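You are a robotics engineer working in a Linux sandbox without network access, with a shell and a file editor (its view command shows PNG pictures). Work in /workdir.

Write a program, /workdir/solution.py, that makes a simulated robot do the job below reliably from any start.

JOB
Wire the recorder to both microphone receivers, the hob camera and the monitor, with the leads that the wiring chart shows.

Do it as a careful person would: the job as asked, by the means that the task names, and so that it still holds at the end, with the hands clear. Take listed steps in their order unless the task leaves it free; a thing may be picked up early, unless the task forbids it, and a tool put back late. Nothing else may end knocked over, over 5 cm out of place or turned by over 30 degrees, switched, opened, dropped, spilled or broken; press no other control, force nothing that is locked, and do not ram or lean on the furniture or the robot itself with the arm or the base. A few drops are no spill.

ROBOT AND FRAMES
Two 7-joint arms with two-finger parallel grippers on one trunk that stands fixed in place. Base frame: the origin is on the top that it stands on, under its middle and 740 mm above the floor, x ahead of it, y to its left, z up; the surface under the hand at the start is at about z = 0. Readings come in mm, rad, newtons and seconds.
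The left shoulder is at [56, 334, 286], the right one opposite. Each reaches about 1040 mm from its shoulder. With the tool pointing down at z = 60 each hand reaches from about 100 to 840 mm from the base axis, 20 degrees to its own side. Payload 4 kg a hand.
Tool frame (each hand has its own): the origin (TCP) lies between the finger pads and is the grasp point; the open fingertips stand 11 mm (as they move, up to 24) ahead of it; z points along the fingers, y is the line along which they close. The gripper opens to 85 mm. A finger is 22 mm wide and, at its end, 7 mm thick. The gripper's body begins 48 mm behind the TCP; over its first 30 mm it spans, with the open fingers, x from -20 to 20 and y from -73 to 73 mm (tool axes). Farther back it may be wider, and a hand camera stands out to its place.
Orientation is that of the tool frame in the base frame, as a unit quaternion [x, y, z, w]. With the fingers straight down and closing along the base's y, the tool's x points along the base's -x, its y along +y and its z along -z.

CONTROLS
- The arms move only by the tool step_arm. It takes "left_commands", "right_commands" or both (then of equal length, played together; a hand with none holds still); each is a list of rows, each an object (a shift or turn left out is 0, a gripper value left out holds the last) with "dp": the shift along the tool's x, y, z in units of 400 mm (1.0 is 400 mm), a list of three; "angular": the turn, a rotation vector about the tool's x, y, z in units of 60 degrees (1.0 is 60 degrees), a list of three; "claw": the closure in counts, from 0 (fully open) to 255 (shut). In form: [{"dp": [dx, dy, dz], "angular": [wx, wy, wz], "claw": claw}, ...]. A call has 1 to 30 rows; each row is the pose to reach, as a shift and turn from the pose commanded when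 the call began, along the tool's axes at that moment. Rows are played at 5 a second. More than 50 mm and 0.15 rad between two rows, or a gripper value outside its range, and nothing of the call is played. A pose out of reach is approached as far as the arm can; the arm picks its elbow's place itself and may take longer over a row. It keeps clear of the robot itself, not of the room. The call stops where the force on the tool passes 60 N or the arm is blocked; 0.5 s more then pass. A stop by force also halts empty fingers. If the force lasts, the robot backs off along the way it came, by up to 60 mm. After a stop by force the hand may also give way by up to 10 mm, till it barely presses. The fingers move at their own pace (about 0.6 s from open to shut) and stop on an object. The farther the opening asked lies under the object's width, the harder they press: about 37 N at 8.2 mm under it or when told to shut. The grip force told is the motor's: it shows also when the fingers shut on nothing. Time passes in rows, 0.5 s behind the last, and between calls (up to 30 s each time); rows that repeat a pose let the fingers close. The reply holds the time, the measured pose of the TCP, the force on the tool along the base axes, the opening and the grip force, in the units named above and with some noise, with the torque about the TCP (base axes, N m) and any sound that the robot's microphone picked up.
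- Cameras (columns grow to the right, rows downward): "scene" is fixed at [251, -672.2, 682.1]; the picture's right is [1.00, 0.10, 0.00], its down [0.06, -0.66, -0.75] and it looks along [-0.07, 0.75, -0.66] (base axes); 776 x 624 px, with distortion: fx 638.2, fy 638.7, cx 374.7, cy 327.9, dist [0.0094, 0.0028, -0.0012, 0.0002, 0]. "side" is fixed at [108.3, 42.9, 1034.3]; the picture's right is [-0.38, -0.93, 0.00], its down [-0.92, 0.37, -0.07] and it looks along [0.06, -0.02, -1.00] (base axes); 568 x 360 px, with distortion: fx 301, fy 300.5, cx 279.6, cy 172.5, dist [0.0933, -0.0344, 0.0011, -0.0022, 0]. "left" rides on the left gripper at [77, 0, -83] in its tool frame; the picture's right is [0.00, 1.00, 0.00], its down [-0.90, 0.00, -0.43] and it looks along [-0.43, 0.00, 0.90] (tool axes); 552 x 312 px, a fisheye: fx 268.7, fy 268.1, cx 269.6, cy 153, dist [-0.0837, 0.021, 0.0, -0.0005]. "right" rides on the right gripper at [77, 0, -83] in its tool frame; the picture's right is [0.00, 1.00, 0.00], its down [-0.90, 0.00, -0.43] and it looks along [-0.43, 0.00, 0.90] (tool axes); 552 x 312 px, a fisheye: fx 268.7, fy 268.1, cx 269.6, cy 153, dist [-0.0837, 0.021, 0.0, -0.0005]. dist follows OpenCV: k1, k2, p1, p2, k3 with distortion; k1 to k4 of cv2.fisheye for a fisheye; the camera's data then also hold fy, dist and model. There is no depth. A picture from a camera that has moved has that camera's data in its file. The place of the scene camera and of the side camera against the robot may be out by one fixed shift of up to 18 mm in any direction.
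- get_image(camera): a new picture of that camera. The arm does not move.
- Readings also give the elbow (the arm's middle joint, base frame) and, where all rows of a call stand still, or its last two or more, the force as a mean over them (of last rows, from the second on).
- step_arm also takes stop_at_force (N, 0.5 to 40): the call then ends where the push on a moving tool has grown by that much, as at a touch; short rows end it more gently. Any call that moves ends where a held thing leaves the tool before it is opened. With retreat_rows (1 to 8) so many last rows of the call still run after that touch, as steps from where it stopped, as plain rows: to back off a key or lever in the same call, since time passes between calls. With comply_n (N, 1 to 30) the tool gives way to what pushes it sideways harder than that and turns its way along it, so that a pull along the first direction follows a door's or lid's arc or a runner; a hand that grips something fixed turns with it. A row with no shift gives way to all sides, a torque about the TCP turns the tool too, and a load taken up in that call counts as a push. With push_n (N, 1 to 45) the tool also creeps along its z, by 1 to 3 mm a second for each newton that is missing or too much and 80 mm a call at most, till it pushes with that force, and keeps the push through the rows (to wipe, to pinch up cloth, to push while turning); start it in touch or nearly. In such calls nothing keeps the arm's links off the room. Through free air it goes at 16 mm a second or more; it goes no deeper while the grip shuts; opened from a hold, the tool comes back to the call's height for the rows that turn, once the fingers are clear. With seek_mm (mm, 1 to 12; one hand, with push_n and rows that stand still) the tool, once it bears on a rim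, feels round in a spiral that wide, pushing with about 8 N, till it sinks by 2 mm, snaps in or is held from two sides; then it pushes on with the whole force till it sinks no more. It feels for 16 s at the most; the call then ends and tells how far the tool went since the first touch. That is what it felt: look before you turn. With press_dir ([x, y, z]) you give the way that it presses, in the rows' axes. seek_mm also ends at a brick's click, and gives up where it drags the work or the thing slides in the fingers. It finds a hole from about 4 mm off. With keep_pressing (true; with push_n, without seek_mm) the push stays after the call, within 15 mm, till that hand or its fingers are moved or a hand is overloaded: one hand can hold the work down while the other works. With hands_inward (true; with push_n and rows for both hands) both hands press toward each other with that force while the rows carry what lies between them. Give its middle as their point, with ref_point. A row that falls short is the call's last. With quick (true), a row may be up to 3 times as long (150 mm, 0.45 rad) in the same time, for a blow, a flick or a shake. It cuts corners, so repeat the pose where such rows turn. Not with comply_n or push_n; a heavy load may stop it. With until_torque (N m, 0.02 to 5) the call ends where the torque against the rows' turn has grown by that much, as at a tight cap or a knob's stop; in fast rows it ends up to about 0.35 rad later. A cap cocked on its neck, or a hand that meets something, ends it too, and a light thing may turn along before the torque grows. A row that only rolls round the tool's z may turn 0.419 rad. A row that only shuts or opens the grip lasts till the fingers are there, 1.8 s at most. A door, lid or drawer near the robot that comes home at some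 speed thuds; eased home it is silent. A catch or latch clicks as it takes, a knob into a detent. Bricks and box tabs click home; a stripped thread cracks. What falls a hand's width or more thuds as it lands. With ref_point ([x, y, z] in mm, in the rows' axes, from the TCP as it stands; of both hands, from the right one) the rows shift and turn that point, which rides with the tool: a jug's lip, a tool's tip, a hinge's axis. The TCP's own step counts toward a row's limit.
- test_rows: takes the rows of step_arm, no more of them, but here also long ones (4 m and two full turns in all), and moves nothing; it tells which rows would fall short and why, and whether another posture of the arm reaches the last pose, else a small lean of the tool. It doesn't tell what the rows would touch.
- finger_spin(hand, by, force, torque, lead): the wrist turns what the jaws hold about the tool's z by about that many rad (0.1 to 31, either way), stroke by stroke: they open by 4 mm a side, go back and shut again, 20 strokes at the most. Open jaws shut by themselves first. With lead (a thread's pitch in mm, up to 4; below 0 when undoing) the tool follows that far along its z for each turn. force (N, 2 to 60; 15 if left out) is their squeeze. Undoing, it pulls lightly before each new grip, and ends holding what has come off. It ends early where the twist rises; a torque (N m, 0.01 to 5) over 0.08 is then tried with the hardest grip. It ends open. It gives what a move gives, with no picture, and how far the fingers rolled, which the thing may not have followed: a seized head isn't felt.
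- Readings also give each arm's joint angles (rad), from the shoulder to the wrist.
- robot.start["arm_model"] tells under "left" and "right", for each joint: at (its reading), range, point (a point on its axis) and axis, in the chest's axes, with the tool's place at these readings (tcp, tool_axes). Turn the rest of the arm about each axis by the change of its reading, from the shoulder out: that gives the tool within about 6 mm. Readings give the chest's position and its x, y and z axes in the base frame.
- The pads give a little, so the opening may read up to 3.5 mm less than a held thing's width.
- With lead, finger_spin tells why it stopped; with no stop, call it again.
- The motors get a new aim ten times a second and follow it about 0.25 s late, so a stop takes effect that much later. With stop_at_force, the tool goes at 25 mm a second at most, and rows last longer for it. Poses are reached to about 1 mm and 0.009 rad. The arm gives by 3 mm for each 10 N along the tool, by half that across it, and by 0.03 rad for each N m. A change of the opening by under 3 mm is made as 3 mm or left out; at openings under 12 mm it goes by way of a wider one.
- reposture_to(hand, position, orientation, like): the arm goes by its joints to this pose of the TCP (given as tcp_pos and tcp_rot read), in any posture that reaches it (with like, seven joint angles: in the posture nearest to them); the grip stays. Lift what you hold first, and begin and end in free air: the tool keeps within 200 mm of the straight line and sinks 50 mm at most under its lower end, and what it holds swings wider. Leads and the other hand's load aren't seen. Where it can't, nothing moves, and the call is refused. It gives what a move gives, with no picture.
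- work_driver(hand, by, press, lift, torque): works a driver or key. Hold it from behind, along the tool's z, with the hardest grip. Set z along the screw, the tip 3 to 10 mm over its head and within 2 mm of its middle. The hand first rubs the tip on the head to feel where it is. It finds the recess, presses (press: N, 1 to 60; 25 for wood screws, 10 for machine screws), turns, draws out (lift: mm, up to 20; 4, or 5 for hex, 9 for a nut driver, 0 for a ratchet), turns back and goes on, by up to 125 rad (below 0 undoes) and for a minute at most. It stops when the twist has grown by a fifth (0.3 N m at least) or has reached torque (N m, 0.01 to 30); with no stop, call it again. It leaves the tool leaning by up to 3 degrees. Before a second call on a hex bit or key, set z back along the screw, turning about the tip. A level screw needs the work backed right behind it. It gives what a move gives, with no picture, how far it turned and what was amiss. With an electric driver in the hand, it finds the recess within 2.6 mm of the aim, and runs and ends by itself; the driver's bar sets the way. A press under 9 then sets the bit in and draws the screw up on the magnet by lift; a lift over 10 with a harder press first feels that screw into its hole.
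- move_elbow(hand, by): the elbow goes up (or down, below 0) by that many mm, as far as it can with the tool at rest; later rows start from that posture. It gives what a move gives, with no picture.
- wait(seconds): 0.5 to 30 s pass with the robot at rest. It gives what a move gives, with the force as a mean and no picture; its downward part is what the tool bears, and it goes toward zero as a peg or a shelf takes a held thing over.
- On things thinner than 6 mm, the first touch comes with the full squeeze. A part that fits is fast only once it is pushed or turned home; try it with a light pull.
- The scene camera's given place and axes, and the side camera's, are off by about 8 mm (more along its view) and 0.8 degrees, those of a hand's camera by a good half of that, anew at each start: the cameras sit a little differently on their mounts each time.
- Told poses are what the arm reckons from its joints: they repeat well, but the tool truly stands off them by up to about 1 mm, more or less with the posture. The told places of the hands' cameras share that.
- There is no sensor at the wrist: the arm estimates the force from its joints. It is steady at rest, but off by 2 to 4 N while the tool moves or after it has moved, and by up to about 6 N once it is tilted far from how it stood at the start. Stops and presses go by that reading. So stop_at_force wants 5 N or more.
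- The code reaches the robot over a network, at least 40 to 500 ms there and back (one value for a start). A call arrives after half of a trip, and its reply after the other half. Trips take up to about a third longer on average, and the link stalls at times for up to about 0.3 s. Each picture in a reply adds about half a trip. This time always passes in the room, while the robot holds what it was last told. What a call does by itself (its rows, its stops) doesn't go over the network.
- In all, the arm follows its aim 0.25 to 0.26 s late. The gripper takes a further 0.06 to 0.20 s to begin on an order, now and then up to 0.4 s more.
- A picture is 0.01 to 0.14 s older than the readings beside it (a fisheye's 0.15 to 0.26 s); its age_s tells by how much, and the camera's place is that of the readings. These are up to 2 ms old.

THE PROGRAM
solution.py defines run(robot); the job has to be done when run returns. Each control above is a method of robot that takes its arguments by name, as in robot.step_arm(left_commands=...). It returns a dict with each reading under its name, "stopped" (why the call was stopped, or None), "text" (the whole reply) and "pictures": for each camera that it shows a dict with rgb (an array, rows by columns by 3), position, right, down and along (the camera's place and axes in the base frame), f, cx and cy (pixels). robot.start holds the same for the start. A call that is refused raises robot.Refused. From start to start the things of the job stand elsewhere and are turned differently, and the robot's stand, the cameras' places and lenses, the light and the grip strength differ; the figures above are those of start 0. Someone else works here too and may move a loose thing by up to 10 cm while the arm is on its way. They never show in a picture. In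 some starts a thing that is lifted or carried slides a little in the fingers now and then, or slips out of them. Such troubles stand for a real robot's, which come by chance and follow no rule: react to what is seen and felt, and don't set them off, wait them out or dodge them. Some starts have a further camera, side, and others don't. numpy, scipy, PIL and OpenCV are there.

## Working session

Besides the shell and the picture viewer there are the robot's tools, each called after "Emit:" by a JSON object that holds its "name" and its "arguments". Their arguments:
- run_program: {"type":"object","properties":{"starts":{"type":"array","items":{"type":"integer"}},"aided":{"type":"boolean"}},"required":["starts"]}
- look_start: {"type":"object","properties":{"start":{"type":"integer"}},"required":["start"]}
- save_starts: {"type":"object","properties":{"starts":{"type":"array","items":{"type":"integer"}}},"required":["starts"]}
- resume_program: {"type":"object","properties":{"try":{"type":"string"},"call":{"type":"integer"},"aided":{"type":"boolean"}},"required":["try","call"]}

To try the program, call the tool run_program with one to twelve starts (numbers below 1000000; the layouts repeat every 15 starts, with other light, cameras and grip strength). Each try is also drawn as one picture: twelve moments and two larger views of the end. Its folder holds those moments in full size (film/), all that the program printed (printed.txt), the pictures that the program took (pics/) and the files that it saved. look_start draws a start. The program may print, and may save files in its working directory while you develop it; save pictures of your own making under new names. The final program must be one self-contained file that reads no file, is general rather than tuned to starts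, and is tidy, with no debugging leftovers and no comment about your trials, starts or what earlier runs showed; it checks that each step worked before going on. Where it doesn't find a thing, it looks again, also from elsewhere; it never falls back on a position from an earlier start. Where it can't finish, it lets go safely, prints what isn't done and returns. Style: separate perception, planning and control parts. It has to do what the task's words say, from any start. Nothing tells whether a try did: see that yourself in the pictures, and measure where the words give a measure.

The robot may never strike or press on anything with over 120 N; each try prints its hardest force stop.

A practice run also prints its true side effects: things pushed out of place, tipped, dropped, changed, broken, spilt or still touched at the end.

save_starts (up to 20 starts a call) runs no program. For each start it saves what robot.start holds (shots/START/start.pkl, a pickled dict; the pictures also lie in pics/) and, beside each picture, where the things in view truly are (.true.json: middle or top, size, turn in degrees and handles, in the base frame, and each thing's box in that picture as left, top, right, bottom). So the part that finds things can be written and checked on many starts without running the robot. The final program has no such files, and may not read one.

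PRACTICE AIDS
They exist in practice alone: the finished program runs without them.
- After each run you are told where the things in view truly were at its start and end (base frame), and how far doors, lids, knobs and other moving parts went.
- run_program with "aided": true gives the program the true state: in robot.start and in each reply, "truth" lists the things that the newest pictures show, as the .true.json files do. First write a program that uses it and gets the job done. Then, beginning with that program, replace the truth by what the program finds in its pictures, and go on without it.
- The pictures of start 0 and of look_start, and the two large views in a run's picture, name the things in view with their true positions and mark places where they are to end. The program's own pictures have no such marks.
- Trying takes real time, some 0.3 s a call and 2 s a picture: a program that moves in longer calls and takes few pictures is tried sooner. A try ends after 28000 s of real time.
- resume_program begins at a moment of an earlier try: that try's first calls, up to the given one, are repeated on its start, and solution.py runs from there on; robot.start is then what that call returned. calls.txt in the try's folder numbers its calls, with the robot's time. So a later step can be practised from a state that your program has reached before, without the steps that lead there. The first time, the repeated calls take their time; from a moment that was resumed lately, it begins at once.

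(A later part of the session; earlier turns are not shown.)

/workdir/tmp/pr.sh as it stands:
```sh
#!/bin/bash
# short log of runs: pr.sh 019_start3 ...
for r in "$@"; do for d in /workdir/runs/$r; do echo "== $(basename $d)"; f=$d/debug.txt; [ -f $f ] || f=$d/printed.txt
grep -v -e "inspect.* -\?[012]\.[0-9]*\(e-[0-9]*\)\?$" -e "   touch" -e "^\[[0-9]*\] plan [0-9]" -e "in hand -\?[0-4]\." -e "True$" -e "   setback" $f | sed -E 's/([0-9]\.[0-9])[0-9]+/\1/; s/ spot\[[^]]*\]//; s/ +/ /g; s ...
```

```bash
cd /workdir/tmp && ./pr.sh 026_start81 026_start62 026_start86 026_start68 | cut -c1-170; grep -n "60 N\|passed\|blocked" ../runs/026_start81/trace.txt | cut -c1-260
```

```text
== 026_start81
[107] -> 10.4 r blue pin plug[288 397] h-107 hand-122 tilt-40 open26 -> [221 458] h-87
[111] height 0
[113] width 6.5
[139] -> 16.4 l blue pin plug[222 491] h-103 hand-103 tilt30 open19 -> [174 507] h-103
[142] -> 7.9 l blue pin plug[246 494] h-93 hand-93 tilt30 open19 -> [178 509] h-93
[146] height 1.1
[148] width 6.5
[155] The blue lead: something lies in the place that was to be free.
[168] -> 9.3 l blue pin plug[168 535] h-105 hand-105 tilt30 open14 -> [222 570] h-85
[172] height 1.2
[174] width 6.5
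[193] -> 0.4 l blue body plug[220 595] h-85 hand-85 tilt10 open28 -> HOST h-0
[197] height 0.5
[199] width 14.8
[221] -> 8.3 l blue body plug[173 524] h-100 hand-100 tilt40 open28 -> [222 335] h-100
[225] height 0.8
[227] width 14.8
[248] -> 2.0 r blue body plug[220 326] h-97 hand-97 tilt0 open28 -> MIC 2 h-0
[252] height 0.8
[254] width 14.8
[285] -> 3.1 l red body plug[116 444] h-94 hand-94 tilt30 open28 -> CHEF h-0
[289] height 0.7
[291] width 14.8
[317] -> 7.5 l red body plug[ 67 446] h-91 hand-91 tilt40 open28 -> [120 597] h-91
[321] height 0.5
[323] width 14.8
[344] -> 3.9 l red body plug[ 65 540] h-121 hand-121 tilt10 open28 -> MIC 1 h-0
[348] height 0.7
[350] width 14.8
[380] -> 9.9 r yellow ENDS plug[290 272] h111 hand13 tilt12 open55 -> [201 138] h-7
[384] height 0
[386] width 34.8
[407] -> 1.7 l yellow body plug[221 156] h155 hand-25 tilt-15 open34 -> CAMERA h180
[411] height 0.3
[413] width 21.3
[444] -> 1.3 r yellow body plug[241 210] h114 hand-66 tilt-5 open34 -> CAM h180
[448] height 0
[450] width 21.3
[484] -> 1.8 l green body plug[168 192] h101 hand101 tilt15 open34 -> MONITOR h-0
[488] height 0.2
[490] width 21.3
[518] -> 0.8 r green body plug[121 183] h99 hand99 tilt10 open34 -> MON h-0
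[522] height 0.0
[524] width 20.8
[559] All four leads are plugged in at both ends.
== 026_start62
[73] -> 1.3 r blue body plug[281 140] h-86 hand-86 tilt5 open28 -> HOST h-0
[77] height 0.6
[79] width 14.8
[103] -> 2.3 r blue body plug[210 239] h-51 hand-66 tilt0 open35 -> MIC 2 h-0
[107] height 0.2
[109] width 14.8
[131] -> 2.9 r red body plug[141 -9] h-84 hand-84 tilt5 open28 -> CHEF h-0
[135] height 0.8
[137] width 14.8
[161] -> 6.8 r red cable plug[93 7] h-78 hand-79 tilt0 open20 -> [149 158] h-79
[165] height 1.1
[167] width 3.6
[185] -> 0.5 r red body plug[173 42] h-71 hand-71 tilt10 open28 -> MIC 1 h-0
[189] height 0.7
[191] width 14.8
[219] -> 1.1 l yellow body plug[242 -43] h114 hand114 tilt5 open34 -> CAMERA h-0
[223] height 0.4
[225] width 20.8
[228] in hand -6.5
[230] seek [-4.1 1 0 ] 1.3 False
[231] push [ 0.6 0.5 -1.8] False
[234] seek [-0.6 0.2 -3.1] 1.1 False
[236] push [11.3 -0.2 -7.6] False
[246] The yellow lead: the plug did not go home.
[259] -> 1.0 l yellow body plug[ 197 -150] h77 hand77 tilt5 open34 -> CAMERA h-0
[263] height 0.4
[265] width 23.7
[268] The yellow lead: the fingers hold 23.7 mm instead of 21.0 mm.
[290] -> 2.6 l yellow body plug[ 198 -148] h77 hand77 tilt5 open34 -> CAMERA h-0
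[294] height 0.2
[296] width 23.7
[299] The yellow lead: the fingers hold 23.7 mm instead of 21.0 mm.
[322] -> 2.2 l yellow body plug[ 198 -151] h76 hand-104 tilt-5 open34 -> CAMERA h180
[326] height 0.1
[328] width 23.7
[331] The yellow lead: the fingers hold 23.7 mm instead of 21.0 mm.
[350] -> 3.6 l yellow body plug[ 197 -154] h76 hand-104 tilt-5 open34 -> CAMERA h180
[354] height 0.3
[356] width 23.7
[359] The yellow lead: the fingers hold 23.7 mm instead of 21.0 mm.
[380] -> 4.1 l yellow body plug[ 200 -149] h76 hand76 tilt5 open34 -> CAMERA h-0
[384] height 0.3
[386] width 23.7
[389] The yellow lead: the fingers hold 23.7 mm instead of 21.0 mm.
[409] -> 5.6 l yellow body plug[ 200 -150] h75 hand90 tilt20 open41 -> CAM h-0
[413] height -0.2
[415] width 20.8
[438] -> 1.7 l yellow body plug[139 47] h118 hand118 tilt5 open34 -> CAMERA h-0
[442] height 0.2
[444] width 21.2
[468] -> 0.7 l green body plug[ 123 -105] h119 hand119 tilt10 open34 -> MONITOR h-0
[472] height 0.3
[474] width 21.2
[499] -> 1.0 l green body plug[ 82 -129] h111 hand111 tilt5 open34 -> MON h-0
[503] height 0.3
[505] width 20.8
[533] All four leads are plugged in at both ends.
== 026_start86
[89] -> 4.4 l blue body plug[294 411] h-68 hand-68 tilt20 open28 -> HOST h0
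[93] height 1.0
[95] width 14.9
[125] -> 7.1 r blue body plug[234 433] h-55 hand-70 tilt-20 open35 -> [261 313] h-15
[129] height 0
[131] width 14.9
[163] -> 0.9 r blue body plug[262 310] h-53 hand-53 tilt5 open28 -> MIC 2 h0
[167] height 0.9
[169] width 14.9
[197] -> 8.2 l red cable plug[116 443] h-82 hand-82 tilt10 open20 -> [197 647] h-82
[201] height 1.1
[203] width 3.5
[223] -> 1.4 l red body plug[209 529] h-76 hand-76 tilt10 open28 -> CHEF h0
[227] height 0.7
[229] width 14.9
[234] seek [-18 1.2 2.8] 1.9 False
[235] push [-17.2 0.6 2.1] False
[238] push [-11.7 -0.3 -1.3] False
[242] seek [-13.4 0.2 -1 ] 1.0 False
[243] push [-9.4 -0.6 -2 ] False
[250] The red lead: the plug did not go home.
[261] -> 2.6 l red body plug[239 517] h-25 hand-25 tilt0 open28 -> CHEF h0
[265] height 0.8
[267] width 14.9
[292] -> 8.4 l red pin plug[ 91 466] h-81 hand-81 tilt40 open19 -> [123 583] h-81
[296] height 0.9
[298] width 6.5
[319] -> 4.0 l red body plug[ 50 549] h-127 hand-127 tilt10 open28 -> MIC 1 h0
[323] height 0.6
[325] width 14.9
[361] -> 1.4 r yellow body plug[197 293] h77 hand77 tilt20 open34 -> CAMERA h0
[365] height 0.2
[367] width 20.8
[399] -> 7.7 l yellow cable plug[184 129] h55 hand79 tilt0 open20 -> [190 0] h79
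[403] height 1.1
[405] width 3.2
[426] -> 0.8 r yellow body plug[224 108] h53 hand53 tilt5 open34 -> CAM h0
[430] height 0.2
[432] width 21.3
[454] -> 0.6 r green body plug[154 131] h74 hand74 tilt10 open34 -> MONITOR h0
[458] height 0.1
[460] width 21.3
[498] -> 7.0 r green cable plug[107 146] h71 hand-97 tilt10 open20 -> [149 27] h-97
[502] height 1.1
[504] width 2.7
[522] -> 1.0 r green body plug[140 122] h89 hand89 tilt10 open34 -> MON h0
[526] height 0.1
[528] width 21.3
[564] All four leads are plugged in at both ends.
== 026_start68
[85] -> 2.8 l blue body plug[232 453] h-57 hand-72 tilt20 open35 -> HOST h0
[89] height 0.4
[91] width 14.8
[121] -> 9.0 r blue body plug[188 457] h-71 hand-71 tilt-30 open28 -> [240 336] h-31
[125] height 0
[127] width 14.8
[160] -> 1.6 r blue body plug[237 337] h-74 hand-74 tilt0 open28 -> MIC 2 h0
[164] height 0.7
[166] width 14.8
[201] -> 2.9 l red body plug[146 440] h-95 hand-95 tilt30 open28 -> CHEF h0
[205] height 1.1
[207] width 14.8
[233] -> 7.9 l red body plug[ 94 439] h-85 hand-85 tilt40 open28 -> [137 591] h-85
[237] height 1.3
[239] width 14.8
[260] -> 4.0 l red body plug[102 544] h-114 hand-114 tilt10 open28 -> MIC 1 h0
[264] height 1.0
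[266] width 14.8
[293] -> 2.9 l yellow body plug[256 193] h118 hand-62 tilt-15 open34 -> CAMERA h-180
[297] height 0.4
[299] width 21.2
[331] -> 0.9 r yellow body plug[218 84] h59 hand59 tilt5 open34 -> CAM h0
[335] height 0.0
[337] width 20.8
[370] -> 8.3 r green ENDS plug[210 287] h57 hand139 tilt0 open55 -> [210 240] h139
[374] height 0
[376] width 43.5
[402] -> 0.6 r green body plug[220 228] h55 hand55 tilt15 open34 -> MONITOR h0
[406] height 0.3
[408] width 20.8
[434] -> 7.8 l green body plug[171 313] h58 hand58 tilt-40 open34 -> [220 216] h58
[438] height 0.5
[440] width 21.2
[464] -> 0.4 r green body plug[220 216] h53 hand53 tilt10 open34 -> MON h0
[468] height 0.1
[470] width 20.8
[500] All four leads are plugged in at both ends.
338:296 step_a l 650.8  {'stop_at_force': 30} [298.7, 529.9, 60.6] [0.4, -0.7, 1.0] 14.8 {'heard': 'snap', 'stops so far': '1, the hardest at 60 N', 'stopped in row 9 (left hand)': 'the force on the tool passed its limit at 60 N (the readings are from after th
340:297 step_a l 652.4   [298.7, 529.9, 60.5] [1.1, -0.8, 0.7] 26.8 {'stops so far': '1, the hardest at 60 N'} 
341:298 step_a l 654.1   [283.6, 536.6, 125.2] [0.0, 0.0, 1.5] 26.8 {'stops so far': '1, the hardest at 60 N'} 
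342:299 step_a l 655.7   [283.6, 536.9, 125.3] [-0.1, 0.0, 1.3] 44.7 {'stops so far': '1, the hardest at 60 N'} 
343:300 repost l 658.0   [289.6, 522.6, 127.8] [0.3, 0.6, 1.3] 44.7 {'stops so far': '1, the hardest at 60 N'} 
344:301 repost l 660.3   [318.5, 524.7, 148.2] [-0.5, 0.1, 1.3] 44.7 {'stops so far': '1, the hardest at 60 N'} 
345:302 wait r 661.6   [60.1, -659.3, 399.9] [-1.4, -1.8, 2.8] 45.5 {'stops so far': '1, the hardest at 60 N'} 
348:304 repost l 664.3   [260.8, 543.9, 222.2] [1.2, -0.6, 1.3] 44.7 {'stops so far': '1, the hardest at 60 N'} 
349:305 repost l 666.5   [159.2, 545.4, 303.0] [1.8, -0.5, 0.6] 44.7 {'stops so far': '1, the hardest at 60 N'} 
350:306 wait r 668.0   [60.0, -659.3, 399.9] [-1.2, -2.3, 2.8] 45.5 {'stops so far': '1, the hardest at 60 N'} 
352:308 repost l 671.2 cpu0.7  [211.4, 447.1, 310.0] [-0.1, 0.0, 1.3] 44.7 {'stops so far': '1, the hardest at 60 N'} 
353:309 repost l 673.2   [212.6, 345.7, 303.0] [1.7, 0.7, 1.3] 44.7 {'stops so far': '1, the hardest at 60 N'} 
354:310 wait r 674.6   [60.1, -659.3, 399.9] [-1.3, -2.2, 2.8] 45.5 {'stops so far': '1, the hardest at 60 N'} 
357:312 repost l 681.7 cpu3.7  [211.1, 412.3, 273.1] [1.0, -0.7, 0.7] 44.7 {'stops so far': '1, the hardest at 60 N'} 
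358:313 repost l 684.7   [183.0, 466.4, 226.1] [1.2, -1.1, 1.3] 44.7 {'stops so far': '1, the hardest at 60 N'} 
359:314 repost l 687.7   [132.9, 495.2, 168.7] [1.1, -1.1, 0.5] 44.7 {'stops so far': '1, the hardest at 60 N'} 
360:315 repost l 690.7   [68.7, 490.0, 110.3] [1.2, -0.4, 0.1] 44.7 {'stops so far': '1, the hardest at 60 N'} 
361:316 wait r 692.0   [60.0, -659.3, 399.9] [-1.3, -2.2, 2.6] 45.5 {'stops so far': '1, the hardest at 60 N'} 
364:318 step_a l 696.1 cpu1.9  [68.0, 490.2, 110.3] [0.8, -0.3, 0.7] 27.6 {'stops so far': '1, the hardest at 60 N'} 
366:320 step_a l 698.5   [67.3, 457.3, 42.2] [0.4, -0.5, 2.4] 27.6 {'stops so far': '1, the hardest at 60 N'} 
367:321 step_a l 700.8  {'stop_at_force': 6} [66.6, 456.8, 25.1] [0.2, -0.2, 1.6] 27.6 {'stops so far': '1, the hardest at 60 N', 'stopped in row 6 (left hand)': 'the force on the tool changed by as much as was asked; the commanded pose now lies on the '} 
369:322 step_a l 702.0   [66.9, 457.9, 26.2] [0.8, -0.7, 1.3] 27.6 {'stops so far': '1, the hardest at 60 N'} 
370:323 step_a l 703.7   [66.9, 457.9, 26.1] [0.8, -0.7, 1.1] 14.8 {'stops so far': '1, the hardest at 60 N'} 
372:324 step_a l 711.9  {'stop_at_force': 11} [120.0, 597.5, 54.6] [-0.5, -1.5, 1.0] 14.8 {'stops so far': '1, the hardest at 60 N'} 
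373:325 step_a l 714.4  {'stop_at_force': 7} [119.4, 597.7, 26.4] [0.6, -0.6, 0.9] 14.8 {'stops so far': '1, the hardest at 60 N'} 
374:326 step_a l 716.2   [119.5, 597.6, 26.6] [0.8, -0.7, 1.2] 26.8 {'stops so far': '1, the hardest at 60 N'} 
375:327 step_a l 718.0   [119.9, 597.9, 125.0] [2.3, -1.0, 1.5] 26.8 {'stops so far': '1, the hardest at 60 N'} 
376:328 step_a l 719.5   [119.9, 597.9, 124.8] [2.3, -0.7, 1.4] 44.7 {'stops so far': '1, the hardest at 60 N'} 
377:329 repost l 722.4   [139.4, 594.7, 194.3] [2.1, 1.5, 0.4] 44.7 {'stops so far': '1, the hardest at 60 N'} 
378:330 repost l 725.3   [153.7, 575.3, 254.6] [0.5, -0.2, 0.9] 44.7 {'stops so far': '1, the hardest at 60 N'} 
379:331 repost l 728.3   [159.7, 545.7, 302.3] [0.2, 0.7, 1.2] 44.7 {'stops so far': '1, the hardest at 60 N'} 
380:332 wait r 729.6   [60.0, -659.3, 399.9] [-1.6, -2.1, 3.0] 45.5 {'stops so far': '1, the hardest at 60 N'} 
382:334 repost l 732.9 cpu0.6  [211.6, 447.4, 309.3] [-0.1, 0.4, 0.5] 44.7 {'stops so far': '1, the hardest at 60 N'} 
383:335 repost l 734.9   [212.4, 345.5, 303.2] [0.6, 0.3, 1.3] 44.7 {'stops so far': '1, the hardest at 60 N'} 
384:336 wait r 736.2   [60.0, -659.3, 399.9] [-1.6, -2.1, 3.1] 45.5 {'stops so far': '1, the hardest at 60 N'} 
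387:338 repost l 742.2 cpu2.7  [217.8, 406.9, 275.8] [0.1, -0.4, 1.1] 44.7 {'stops so far': '1, the hardest at 60 N'} 
388:339 repost l 744.9   [203.4, 463.2, 242.4] [0.0, -0.5, 0.7] 44.7 {'stops so far': '1, the hardest at 60 N'} 
389:340 repost l 747.7   [172.2, 509.6, 202.9] [0.9, -1.3, 0.9] 44.7 {'stops so far': '1, the hardest at 60 N'} 
390:341 repost l 750.5   [128.2, 541.0, 161.5] [1.6, -0.6, 2.2] 44.7 {'stops so far': '1, the hardest at 60 N'} 
391:342 repost l 753.3   [74.3, 554.6, 120.8] [1.4, -0.6, 1.2] 44.7 {'stops so far': '1, the hardest at 60 N'} 
392:343 wait r 754.7   [60.1, -659.3, 399.9] [-1.2, -2.0, 2.9] 45.5 {'stops so far': '1, the hardest at 60 N'} 
395:345 step_a l 757.4 cpu0.8  [74.5, 554.6, 121.0] [1.6, -0.5, 0.9] 27.6 {'stops so far': '1, the hardest at 60 N'} 
397:347 step_a l 759.8   [69.0, 546.3, 41.9] [0.7, -0.1, 0.2] 27.6 {'stops so far': '1, the hardest at 60 N'} 
398:348 step_a l 761.9  {'stop_at_force': 6} [68.7, 546.9, 25.3] [0.1, -0.1, 1.9] 27.6 {'stops so far': '1, the hardest at 60 N', 'stopped in row 6 (left hand)': 'the force on the tool changed by as much as was asked; the commanded pose now lies on the '} 
400:349 step_a l 763.3   [68.6, 546.5, 26.3] [-0.4, -0.2, 1.7] 27.6 {'stops so far': '1, the hardest at 60 N'} 
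401:350 step_a l 764.9   [68.5, 546.4, 26.3] [-0.3, 0.0, 1.6] 14.8 {'stops so far': '1, the hardest at 60 N'} 
403:351 step_a l 776.9  {'stop_at_force': 11} [231.4, 413.4, 84.5] [0.2, -0.3, 0.8] 14.8 {'stops so far': '1, the hardest at 60 N'} 
404:352 step_a l 780.0  {'stop_at_force': 11} [250.8, 395.4, 60.1] [2.1, 0.3, 0.8] 14.8 {'stops so far': '1, the hardest at 60 N'} 
405:353 wait r 781.4   [60.1, -659.3, 399.9] [-0.9, -1.7, 2.9] 45.5 {'stops so far': '1, the hardest at 60 N'} 
408:355 step_a l 784.3  {'stop_at_force': 7} [269.2, 395.8, 59.4] [0.3, -1.5, 0.7] 14.8 {'stops so far': '1, the hardest at 60 N', 'stopped in row 7 (left hand)': 'the force on the tool changed by as much as was asked; the commanded pose now lies on the '} 
410:356 step_a l 790.1  {'push_n': 30, 'seek_mm': 5} [297.8, 396.3, 58.3] [0.3, -1.0, 0.8] 14.8 {'the left tool went since the first touch': '[19.6, 0.0, -0.8]', 'heard': 'snap', 'stops so far': '1, the hardest at 60 N', 'stopped in row 10 (left hand)': 'it sa
412:357 step_a l 791.6   [297.8, 396.3, 58.3] [0.8, -1.5, 1.2] 26.8 {'stops so far': '1, the hardest at 60 N'} 
413:358 step_a l 793.2   [282.6, 410.2, 125.0] [1.0, -0.1, 0.7] 26.8 {'stops so far': '1, the hardest at 60 N'} 
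414:359 step_a l 794.7   [282.7, 410.4, 125.0] [1.3, 0.1, 0.9] 44.7 {'stops so far': '1, the hardest at 60 N'} 
415:360 repost l 797.3   [318.3, 386.7, 148.1] [0.5, 0.3, 1.1] 44.7 {'stops so far': '1, the hardest at 60 N'} 
416:361 wait r 798.7   [60.0, -659.3, 399.9] [-1.2, -1.8, 3.1] 45.5 {'stops so far': '1, the hardest at 60 N'} 
419:363 repost l 801.8   [288.4, 367.8, 227.2] [1.2, 0.2, 1.3] 44.7 {'stops so far': '1, the hardest at 60 N'} 
420:364 repost l 804.4   [213.1, 359.8, 303.0] [1.3, 0.6, -0.1] 44.7 {'stops so far': '1, the hardest at 60 N'} 
421:365 wait r 805.7   [60.0, -659.3, 399.9] [-1.3, -1.9, 3.0] 45.5 {'stops so far': '1, the hardest at 60 N'} 
423:367 repost l 809.6 cpu0.7  [372.1, 130.0, 297.3] [0.7, -1.0, 0.9] 44.7 {'stops so far': '1, the hardest at 60 N'} 
< truncated lines 254-297 >
..., 'seek_mm': 5} [292.5, -9.6, 64.0] [-0.5, 0.7, 1.3] 21.3 {'the left tool went since the first touch': '[6.3, 0.6, 1.0]', 'heard': 'snap', 'stops so far': '1, the hardest at 60 N', 'stopped in row 10 (left hand)': 'it sank 
487:420 step_a l 935.1   [292.5, -9.6, 63.9] [-0.5, 0.8, 1.0] 32.8 {'stops so far': '1, the hardest at 60 N'} 
488:421 step_a l 936.8   [277.4, -9.1, 125.0] [1.2, 1.2, -0.1] 32.8 {'stops so far': '1, the hardest at 60 N'} 
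489:422 step_a l 938.2   [277.4, -9.0, 124.6] [1.4, 1.6, -0.5] 44.7 {'stops so far': '1, the hardest at 60 N'} 
490:423 repost l 940.9   [255.6, -22.2, 123.5] [0.1, 0.4, 0.7] 44.7 {'stops so far': '1, the hardest at 60 N'} 
491:424 repost l 943.5   [248.5, -53.2, 140.7] [0.5, 0.2, 0.1] 44.7 {'stops so far': '1, the hardest at 60 N'} 
492:425 repost l 946.2   [252.9, -103.2, 186.2] [0.9, -0.4, 1.4] 44.7 {'stops so far': '1, the hardest at 60 N'} 
493:426 repost l 948.9   [274.5, -57.8, 152.5] [0.9, 0.2, -0.3] 44.7 {'stops so far': '1, the hardest at 60 N'} 
494:427 repost l 951.5   [300.0, -10.3, 145.8] [0.2, -0.3, -0.6] 44.7 {'stops so far': '1, the hardest at 60 N'} 
495:428 wait r 952.9   [60.4, -659.7, 400.0] [-1.1, 0.0, 1.1] 45.2 {'stops so far': '1, the hardest at 60 N'} 
498:430 repost l 955.9   [245.3, 30.7, 278.9] [0.0, -0.4, 0.8] 44.7 {'stops so far': '1, the hardest at 60 N'} 
499:431 repost l 958.4   [159.8, 104.9, 302.2] [-0.4, -0.6, 0.7] 44.7 {'stops so far': '1, the hardest at 60 N'} 
500:432 wait r 959.8   [60.4, -659.8, 400.0] [-1.0, -0.3, 0.9] 45.2 {'stops so far': '1, the hardest at 60 N'} 
502:434 repost l 962.4 cpu0.5  [210.4, 203.9, 304.0] [1.5, -0.4, -0.1] 44.7 {'stops so far': '1, the hardest at 60 N'} 
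503:435 repost l 964.9   [212.6, 304.7, 303.2] [0.4, -1.4, 1.0] 44.7 {'stops so far': '1, the hardest at 60 N'} 
504:436 wait r 966.2   [60.4, -659.7, 400.0] [-0.9, -0.5, 0.9] 45.2 {'stops so far': '1, the hardest at 60 N'} 
507:438 repost l 969.9 cpu0.9  [287.1, 449.4, 343.5] [0.5, -0.9, 1.4] 44.7 {'stops so far': '1, the hardest at 60 N'} 
508:439 repost l 972.1   [179.4, 660.2, 400.5] [1.6, 0.2, 0.3] 44.7 {'stops so far': '1, the hardest at 60 N'} 
509:440 repost r 975.5   [366.0, -441.6, 400.0] [-0.6, -1.3, 2.1] 45.2 {'stops so far': '1, the hardest at 60 N'} 
510:441 repost r 978.1   [299.9, -86.7, 301.2] [-0.8, 0.0, 1.7] 45.2 {'stops so far': '1, the hardest at 60 N'} 
511:442 repost r 980.6   [244.5, 202.8, 121.0] [-1.7, -0.3, 1.7] 45.2 {'stops so far': '1, the hardest at 60 N'} 
512:443 wait r 982.0   [245.0, 202.4, 121.4] [-1.3, -0.2, 1.6] 45.2 {'stops so far': '1, the hardest at 60 N'} 
515:445 step_a r 984.9 cpu0.9  [245.0, 202.3, 121.4] [-1.0, -0.4, 1.6] 34.1 {'stops so far': '1, the hardest at 60 N'} 
517:447 step_a r 988.0   [243.0, 205.0, 40.5] [-1.8, 0.7, 4.2] 34.1 {'stops so far': '1, the hardest at 60 N'} 
518:448 step_a r 990.0  {'stop_at_force': 6} [243.3, 205.6, 23.8] [-2.8, -1.9, 7.2] 34.1 {'stops so far': '1, the hardest at 60 N'} 
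520:449 step_a r 991.3   [243.3, 205.4, 23.9] [-3.2, -0.5, 5.6] 34.1 {'stops so far': '1, the hardest at 60 N'} 
521:450 step_a r 993.2   [243.8, 205.7, 24.8] [-1.2, -1.7, 7.5] 21.3 {'stops so far': '1, the hardest at 60 N'} 
523:451 step_a r 1001.5  {'stop_at_force': 11} [273.9, 289.6, 58.5] [-1.7, -0.9, 1.6] 21.3 {'stops so far': '1, the hardest at 60 N'} 
524:452 step_a r 1002.8  {'stop_at_force': 11} [273.3, 290.8, 61.9] [-2.1, 0.4, 0.5] 21.3 {'stops so far': '1, the hardest at 60 N'} 
525:453 wait r 1004.1   [273.3, 290.7, 61.8] [-2.0, 0.3, 0.7] 21.3 {'stops so far': '1, the hardest at 60 N'} 
528:455 step_a r 1006.9  {'stop_at_force': 7} [288.4, 291.4, 61.6] [-1.9, -1.9, 1.4] 21.3 {'stops so far': '1, the hardest at 60 N', 'stopped in row 7 (right hand)': 'the force on the tool changed by as much as was asked; the commanded pose now lies on the '} 
530:456 step_a r 1013.4  {'push_n': 30, 'seek_mm': 5} [296.2, 290.8, 62.0] [-1.4, -0.1, 0.1] 21.3 {'the right tool went since the first touch': '[7.8, -0.6, 0.2]', 'heard': 'snap', 'stops so far': '1, the hardest at 60 N', 'stopped in row 10 (right hand)': 'it
532:457 step_a r 1014.9   [296.3, 290.8, 62.0] [-0.4, 0.0, 0.4] 32.8 {'stops so far': '1, the hardest at 60 N'} 
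533:458 step_a r 1016.5   [282.1, 290.7, 125.2] [-1.5, -0.8, 1.0] 32.8 {'stops so far': '1, the hardest at 60 N'} 
534:459 step_a r 1017.9   [281.8, 290.7, 125.0] [-1.5, -0.7, 1.0] 44.7 {'stops so far': '1, the hardest at 60 N'} 
535:460 repost r 1020.6   [289.3, 283.6, 124.1] [-1.7, -2.2, 1.2] 44.7 {'stops so far': '1, the hardest at 60 N'} 
536:461 repost r 1023.3   [296.4, 280.2, 125.9] [-0.4, -0.9, 0.6] 44.7 {'stops so far': '1, the hardest at 60 N'} 
537:462 repost r 1025.9   [302.9, 280.8, 130.7] [-0.6, -1.4, 1.1] 44.7 {'stops so far': '1, the hardest at 60 N'} 
538:463 repost r 1028.6   [310.9, 283.8, 137.6] [-1.5, -1.5, 2.1] 44.7 {'stops so far': '1, the hardest at 60 N'} 
539:464 repost r 1031.3   [318.6, 290.7, 147.8] [-1.4, -0.7, -0.2] 44.7 {'stops so far': '1, the hardest at 60 N'} 
540:465 wait r 1032.6   [318.2, 290.5, 148.6] [-2.2, -0.7, 1.6] 44.7 {'stops so far': '1, the hardest at 60 N'} 
543:467 repost r 1035.8   [454.6, 123.7, 429.2] [0.2, -0.9, 1.4] 44.7 {'stops so far': '1, the hardest at 60 N'} 
544:468 repost r 1039.1   [480.3, -453.3, 495.3] [-0.6, -0.4, 1.0] 44.7 {'stops so far': '1, the hardest at 60 N'} 
545:469 repost r 1041.6   [58.8, -659.1, 399.4] [-0.7, -0.8, 1.3] 44.7 {'stops so far': '1, the hardest at 60 N'} 
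546:470 repost l 1044.0   [296.4, 435.6, 344.1] [0.4, 0.7, 0.5] 44.7 {'stops so far': '1, the hardest at 60 N'} 
547:471 repost l 1046.2   [212.3, 284.0, 303.0] [1.6, -0.1, 1.0] 44.7 {'stops so far': '1, the hardest at 60 N'} 
548:472 wait r 1047.5   [59.9, -659.0, 400.1] [-0.8, -0.5, 0.4] 44.7 {'stops so far': '1, the hardest at 60 N'} 
550:474 repost l 1050.5   [211.8, 183.4, 301.6] [0.3, 0.3, 0.9] 44.7 {'stops so far': '1, the hardest at 60 N'} 
551:475 repost l 1052.7   [159.2, 83.7, 301.9] [1.2, 0.8, 0.1] 44.7 {'stops so far': '1, the hardest at 60 N'} 
552:476 wait r 1054.0   [59.9, -659.0, 400.1] [-0.7, -1.0, 0.6] 44.7 {'stops so far': '1, the hardest at 60 N'} 
555:478 repost l 1058.2 cpu1.0  [312.6, -9.8, 352.0] [0.4, 0.3, 1.7] 44.7 {'stops so far': '1, the hardest at 60 N'} 
556:479 repost l 1061.1   [325.9, -110.3, 403.6] [1.9, -0.6, 0.3] 44.7 {'stops so far': '1, the hardest at 60 N'} 
557:480 repost l 1063.9   [244.2, -153.4, 326.6] [0.4, -1.3, 0.8] 44.7 {'stops so far': '1, the hardest at 60 N'} 
558:481 repost l 1066.4   [173.0, -47.6, 180.6] [1.2, -0.3, 0.1] 44.7 {'stops so far': '1, the hardest at 60 N'} 
559:482 repost l 1069.2   [172.5, 170.1, 121.0] [-0.8, 0.7, 1.6] 44.7 {'stops so far': '1, the hardest at 60 N'} 
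560:483 wait r 1070.5   [59.9, -658.9, 400.1] [-0.8, -0.9, 0.5] 44.7 {'stops so far': '1, the hardest at 60 N'} 
563:485 step_a l 1073.3 cpu0.8  [172.4, 170.0, 121.0] [-0.7, 0.7, 1.6] 34.1 {'stops so far': '1, the hardest at 60 N'} 
565:487 step_a l 1075.7   [169.2, 183.0, 42.3] [1.6, 0.9, 0.6] 34.1 {'stops so far': '1, the hardest at 60 N'} 
566:488 step_a l 1077.8  {'stop_at_force': 6} [169.4, 183.5, 25.2] [0.2, 0.2, 2.6] 34.1 {'stops so far': '1, the hardest at 60 N', 'stopped in row 6 (left hand)': 'the force on the tool changed by as much as was asked; the commanded pose now lies on the '} 
568:489 step_a l 1079.1   [169.3, 183.4, 26.3] [0.9, 0.6, 1.2] 34.1 {'stops so far': '1, the hardest at 60 N'} 
569:490 step_a l 1080.7   [169.3, 183.5, 26.3] [1.1, 0.5, 1.0] 21.3 {'stops so far': '1, the hardest at 60 N'} 
571:491 step_a l 1090.2  {'stop_at_force': 11} [270.7, 114.6, 64.0] [-0.3, 0.5, 0.7] 21.3 {'stops so far': '1, the hardest at 60 N'} 
572:492 wait r 1091.6   [59.9, -659.0, 400.1] [-1.1, -0.6, 0.5] 44.7 {'stops so far': '1, the hardest at 60 N'} 
575:494 step_a l 1094.4  {'stop_at_force': 7} [289.3, 114.7, 62.3] [3.2, 1.4, -0.6] 21.3 {'stops so far': '1, the hardest at 60 N', 'stopped in row 7 (left hand)': 'the force on the tool changed by as much as was asked; the commanded pose now lies on the '} 
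577:495 step_a l 1103.6  {'push_n': 30, 'seek_mm': 5} [295.2, 115.3, 62.6] [-0.3, 0.8, 0.2] 20.8 {'the left tool went since the first touch': '[6.0, 0.2, 0.1]', 'heard': 'snap', 'stops so far': '1, the hardest at 60 N', 'stopped in row 10 (left hand)': 'it san
579:496 step_a l 1105.1   [295.2, 115.3, 62.6] [0.3, 0.8, 0.7] 32.8 {'stops so far': '1, the hardest at 60 N'} 
580:497 step_a l 1106.8   [280.4, 114.9, 124.7] [0.0, 0.6, 0.7] 32.8 {'stops so far': '1, the hardest at 60 N'} 
581:498 step_a l 1108.2   [280.6, 114.8, 124.9] [-0.1, 0.6, 0.7] 44.7 {'stops so far': '1, the hardest at 60 N'} 
582:499 repost l 1110.5   [299.7, 114.4, 146.7] [2.4, 1.4, 0.9] 44.7 {'stops so far': '1, the hardest at 60 N'} 
583:500 wait r 1111.8   [59.9, -658.9, 400.1] [-1.2, -0.7, 0.2] 44.7 {'stops so far': '1, the hardest at 60 N'} 
586:502 repost l 1114.7   [275.8, 111.2, 219.8] [0.3, 1.2, 1.2] 44.7 {'stops so far': '1, the hardest at 60 N'} 
587:503 repost l 1117.1   [159.2, 87.8, 302.7] [0.1, 0.2, 1.2] 44.7 {'stops so far': '1, the hardest at 60 N'} 
588:504 wait r 1118.4   [59.9, -658.9, 400.1] [-1.0, -0.7, 0.2] 44.7 {'stops so far': '1, the hardest at 60 N'} 
590:506 repost l 1121.3   [209.5, 188.1, 314.2] [1.2, 0.3, 0.2] 44.7 {'stops so far': '1, the hardest at 60 N'} 
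591:507 repost l 1123.4   [212.5, 287.2, 302.8] [0.3, -0.3, 0.5] 44.7 {'stops so far': '1, the hardest at 60 N'} 
592:508 wait r 1124.8   [59.9, -658.9, 400.1] [-1.0, -0.7, 0.4] 44.7 {'stops so far': '1, the hardest at 60 N'} 
595:510 repost l 1128.4 cpu0.9  [291.4, 450.0, 350.8] [0.9, -1.4, 1.6] 44.7 {'stops so far': '1, the hardest at 60 N'} 
596:511 repost l 1130.7   [180.1, 660.2, 399.6] [0.4, 0.8, 0.7] 44.7 {'stops so far': '1, the hardest at 60 N'} 
597:512 repost r 1134.2   [238.5, -614.8, 432.8] [-0.4, -0.7, 2.3] 44.7 {'stops so far': '1, the hardest at 60 N'} 
598:513 repost r 1136.7   [388.1, -476.1, 427.2] [-2.2, 0.0, 2.1] 44.7 {'stops so far': '1, the hardest at 60 N'} 
599:514 repost r 1139.2   [447.3, -268.0, 386.6] [-2.0, -0.2, 2.0] 44.7 {'stops so far': '1, the hardest at 60 N'} 
600:515 repost r 1141.6   [376.1, -52.4, 339.9] [-0.2, -1.2, 1.5] 44.7 {'stops so far': '1, the hardest at 60 N'} 
601:516 repost r 1144.5   [123.0, 163.0, 120.6] [-1.6, -1.4, 2.2] 44.7 {'stops so far': '1, the hardest at 60 N'} 
602:517 wait r 1145.9   [123.5, 162.8, 120.8] [-1.3, -1.4, 2.5] 44.7 {'stops so far': '1, the hardest at 60 N'} 
605:519 step_a r 1148.7 cpu0.7  [123.4, 162.8, 120.7] [-1.8, -1.7, 2.5] 34.1 {'stops so far': '1, the hardest at 60 N'} 
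607:521 step_a r 1151.1   [122.4, 176.0, 42.1] [-1.1, -0.2, 1.3] 34.1 {'stops so far': '1, the hardest at 60 N'} 
608:522 step_a r 1153.4  {'stop_at_force': 6} [121.8, 175.3, 24.6] [-1.3, -0.6, 1.6] 34.1 {'stops so far': '1, the hardest at 60 N', 'stopped in row 6 (right hand)': 'the force on the tool changed by as much as was asked; the commanded pose now lies on the '} 
610:523 step_a r 1154.7   [121.8, 175.6, 25.7] [0.0, 0.2, 1.1] 34.1 {'stops so far': '1, the hardest at 60 N'} 
611:524 step_a r 1156.3   [121.7, 175.7, 25.7] [-0.5, -1.1, 2.2] 20.8 {'stops so far': '1, the hardest at 60 N'} 
613:525 step_a r 1167.5  {'stop_at_force': 11} [271.8, 242.6, 62.9] [-2.4, -0.4, 2.6] 20.8 {'stops so far': '1, the hardest at 60 N'} 
614:526 wait r 1168.8   [271.8, 242.6, 62.7] [-2.4, -0.6, 2.3] 20.8 {'stops so far': '1, the hardest at 60 N'} 
617:528 step_a r 1171.8  {'stop_at_force': 7} [291.0, 243.5, 61.7] [0.0, -0.7, 0.1] 20.8 {'stops so far': '1, the hardest at 60 N', 'stopped in row 8 (right hand)': 'the force on the tool changed by as much as was asked; the commanded pose now lies on the '} 
619:529 step_a r 1180.6  {'push_n': 30, 'seek_mm': 5} [296.9, 242.9, 62.3] [-0.5, -1.2, 1.3] 21.3 {'the right tool went since the first touch': '[6.0, 0.0, 0.7]', 'heard': 'snap', 'stops so far': '1, the hardest at 60 N', 'stopped in row 10 (right hand)': 'it 
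621:530 step_a r 1182.0   [296.9, 242.9, 62.3] [-0.8, -0.9, 1.9] 32.8 {'stops so far': '1, the hardest at 60 N'} 
622:531 step_a r 1183.7   [281.9, 243.1, 125.0] [-1.2, -1.2, 2.5] 32.8 {'stops so far': '1, the hardest at 60 N'} 
623:532 step_a r 1185.3   [281.9, 243.2, 124.8] [-1.2, -1.1, 2.2] 44.7 {'stops so far': '1, the hardest at 60 N'} 
624:533 repost r 1186.8   [317.2, 242.7, 149.1] [-1.8, -2.1, 1.7] 44.7 {'stops so far': '1, the hardest at 60 N'} 
625:534 wait r 1188.2   [317.3, 242.5, 148.3] [-1.6, -1.8, 1.7] 44.7 {'stops so far': '1, the hardest at 60 N'} 
628:536 repost r 1190.8   [298.2, 165.4, 152.7] [-0.3, -0.2, 4.3] 44.7 {'stops so far': '1, the hardest at 60 N'} 
629:537 repost r 1192.9   [291.6, 52.0, 155.4] [-2.1, -0.8, 2.2] 44.7 {'stops so far': '1, the hardest at 60 N'} 
630:538 wait r 1194.3   [291.8, 52.0, 155.3] [-2.3, -1.1, 2.0] 44.7 {'stops so far': '1, the hardest at 60 N'} 
634:540 repost r 1196.6   [238.9, 103.4, 156.6] [-1.1, 0.3, 1.1] 44.7 {'stops so far': '1, the hardest at 60 N'} 
635:541 repost r 1198.9   [268.2, 225.0, 169.5] [-1.5, 0.0, 2.2] 44.7 {'stops so far': '1, the hardest at 60 N'} 
636:542 repost r 1201.2   [299.9, 314.2, 178.5] [-0.7, -2.2, 2.1] 44.7 {'stops so far': '1, the hardest at 60 N'} 
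637:543 wait r 1202.6   [299.1, 314.1, 179.2] [0.3, -2.0, 2.9] 44.7 {'stops so far': '1, the hardest at 60 N'} 
643:545 repost r 1206.4   [381.3, 59.3, 348.3] [-1.4, -1.6, 1.5] 44.7 {'stops so far': '1, the hardest at 60 N'} 
644:546 repost r 1209.2   [440.0, -429.6, 454.9] [-0.6, 0.4, 2.0] 44.7 {'stops so far': '1, the hardest at 60 N'} 
645:547 repost r 1212.7   [60.8, -659.5, 399.9] [-2.2, -0.3, -0.1] 44.7 {'stops so far': '1, the hardest at 60 N'} 
646:548 repost l 1215.2   [121.5, 820.6, 495.0] [-0.9, 0.7, 0.1] 44.7 {'stops so far': '1, the hardest at 60 N'} 
647:549 repost l 1217.6   [120.8, 893.8, 672.5] [-0.6, 0.3, -0.3] 44.7 {'stops so far': '1, the hardest at 60 N'} 
648:550 repost l 1220.1   [213.8, 875.7, 805.7] [0.5, -1.0, -1.6] 44.7 {'stops so far': '1, the hardest at 60 N'} 
649:551 repost l 1222.6   [419.8, 814.5, 494.9] [-0.7, -0.3, 0.5] 44.7 {'stops so far': '1, the hardest at 60 N'} 
650:552 repost l 1225.3   [311.8, 584.3, 158.6] [-0.1, 0.6, 0.2] 44.7 {'stops so far': '1, the hardest at 60 N'} 
651:553 wait r 1226.6   [60.8, -659.5, 399.9] [-2.3, -0.4, 0.0] 44.7 {'stops so far': '1, the hardest at 60 N'} 
655:555 repost l 1229.7   [343.7, 757.9, 258.6] [-0.4, 1.4, -0.2] 44.7 {'stops so far': '1, the hardest at 60 N'} 
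656:556 repost l 1232.2   [209.7, 863.4, 355.3] [-0.4, 0.7, 1.1] 44.7 {'stops so far': '1, the hardest at 60 N'} 
657:557 repost l 1234.7   [31.6, 817.6, 372.9] [-0.9, 1.2, 0.4] 44.7 {'stops so far': '1, the hardest at 60 N'} 
658:558 repost l 1237.5   [41.7, 748.6, 369.3] [-0.2, 0.5, 0.9] 44.7 {'stops so far': '1, the hardest at 60 N'} 
659:559 repost l 1240.3   [179.6, 659.9, 399.9] [0.0, -0.5, 2.3] 44.7 {'stops so far': '1, the hardest at 60 N'} 
```

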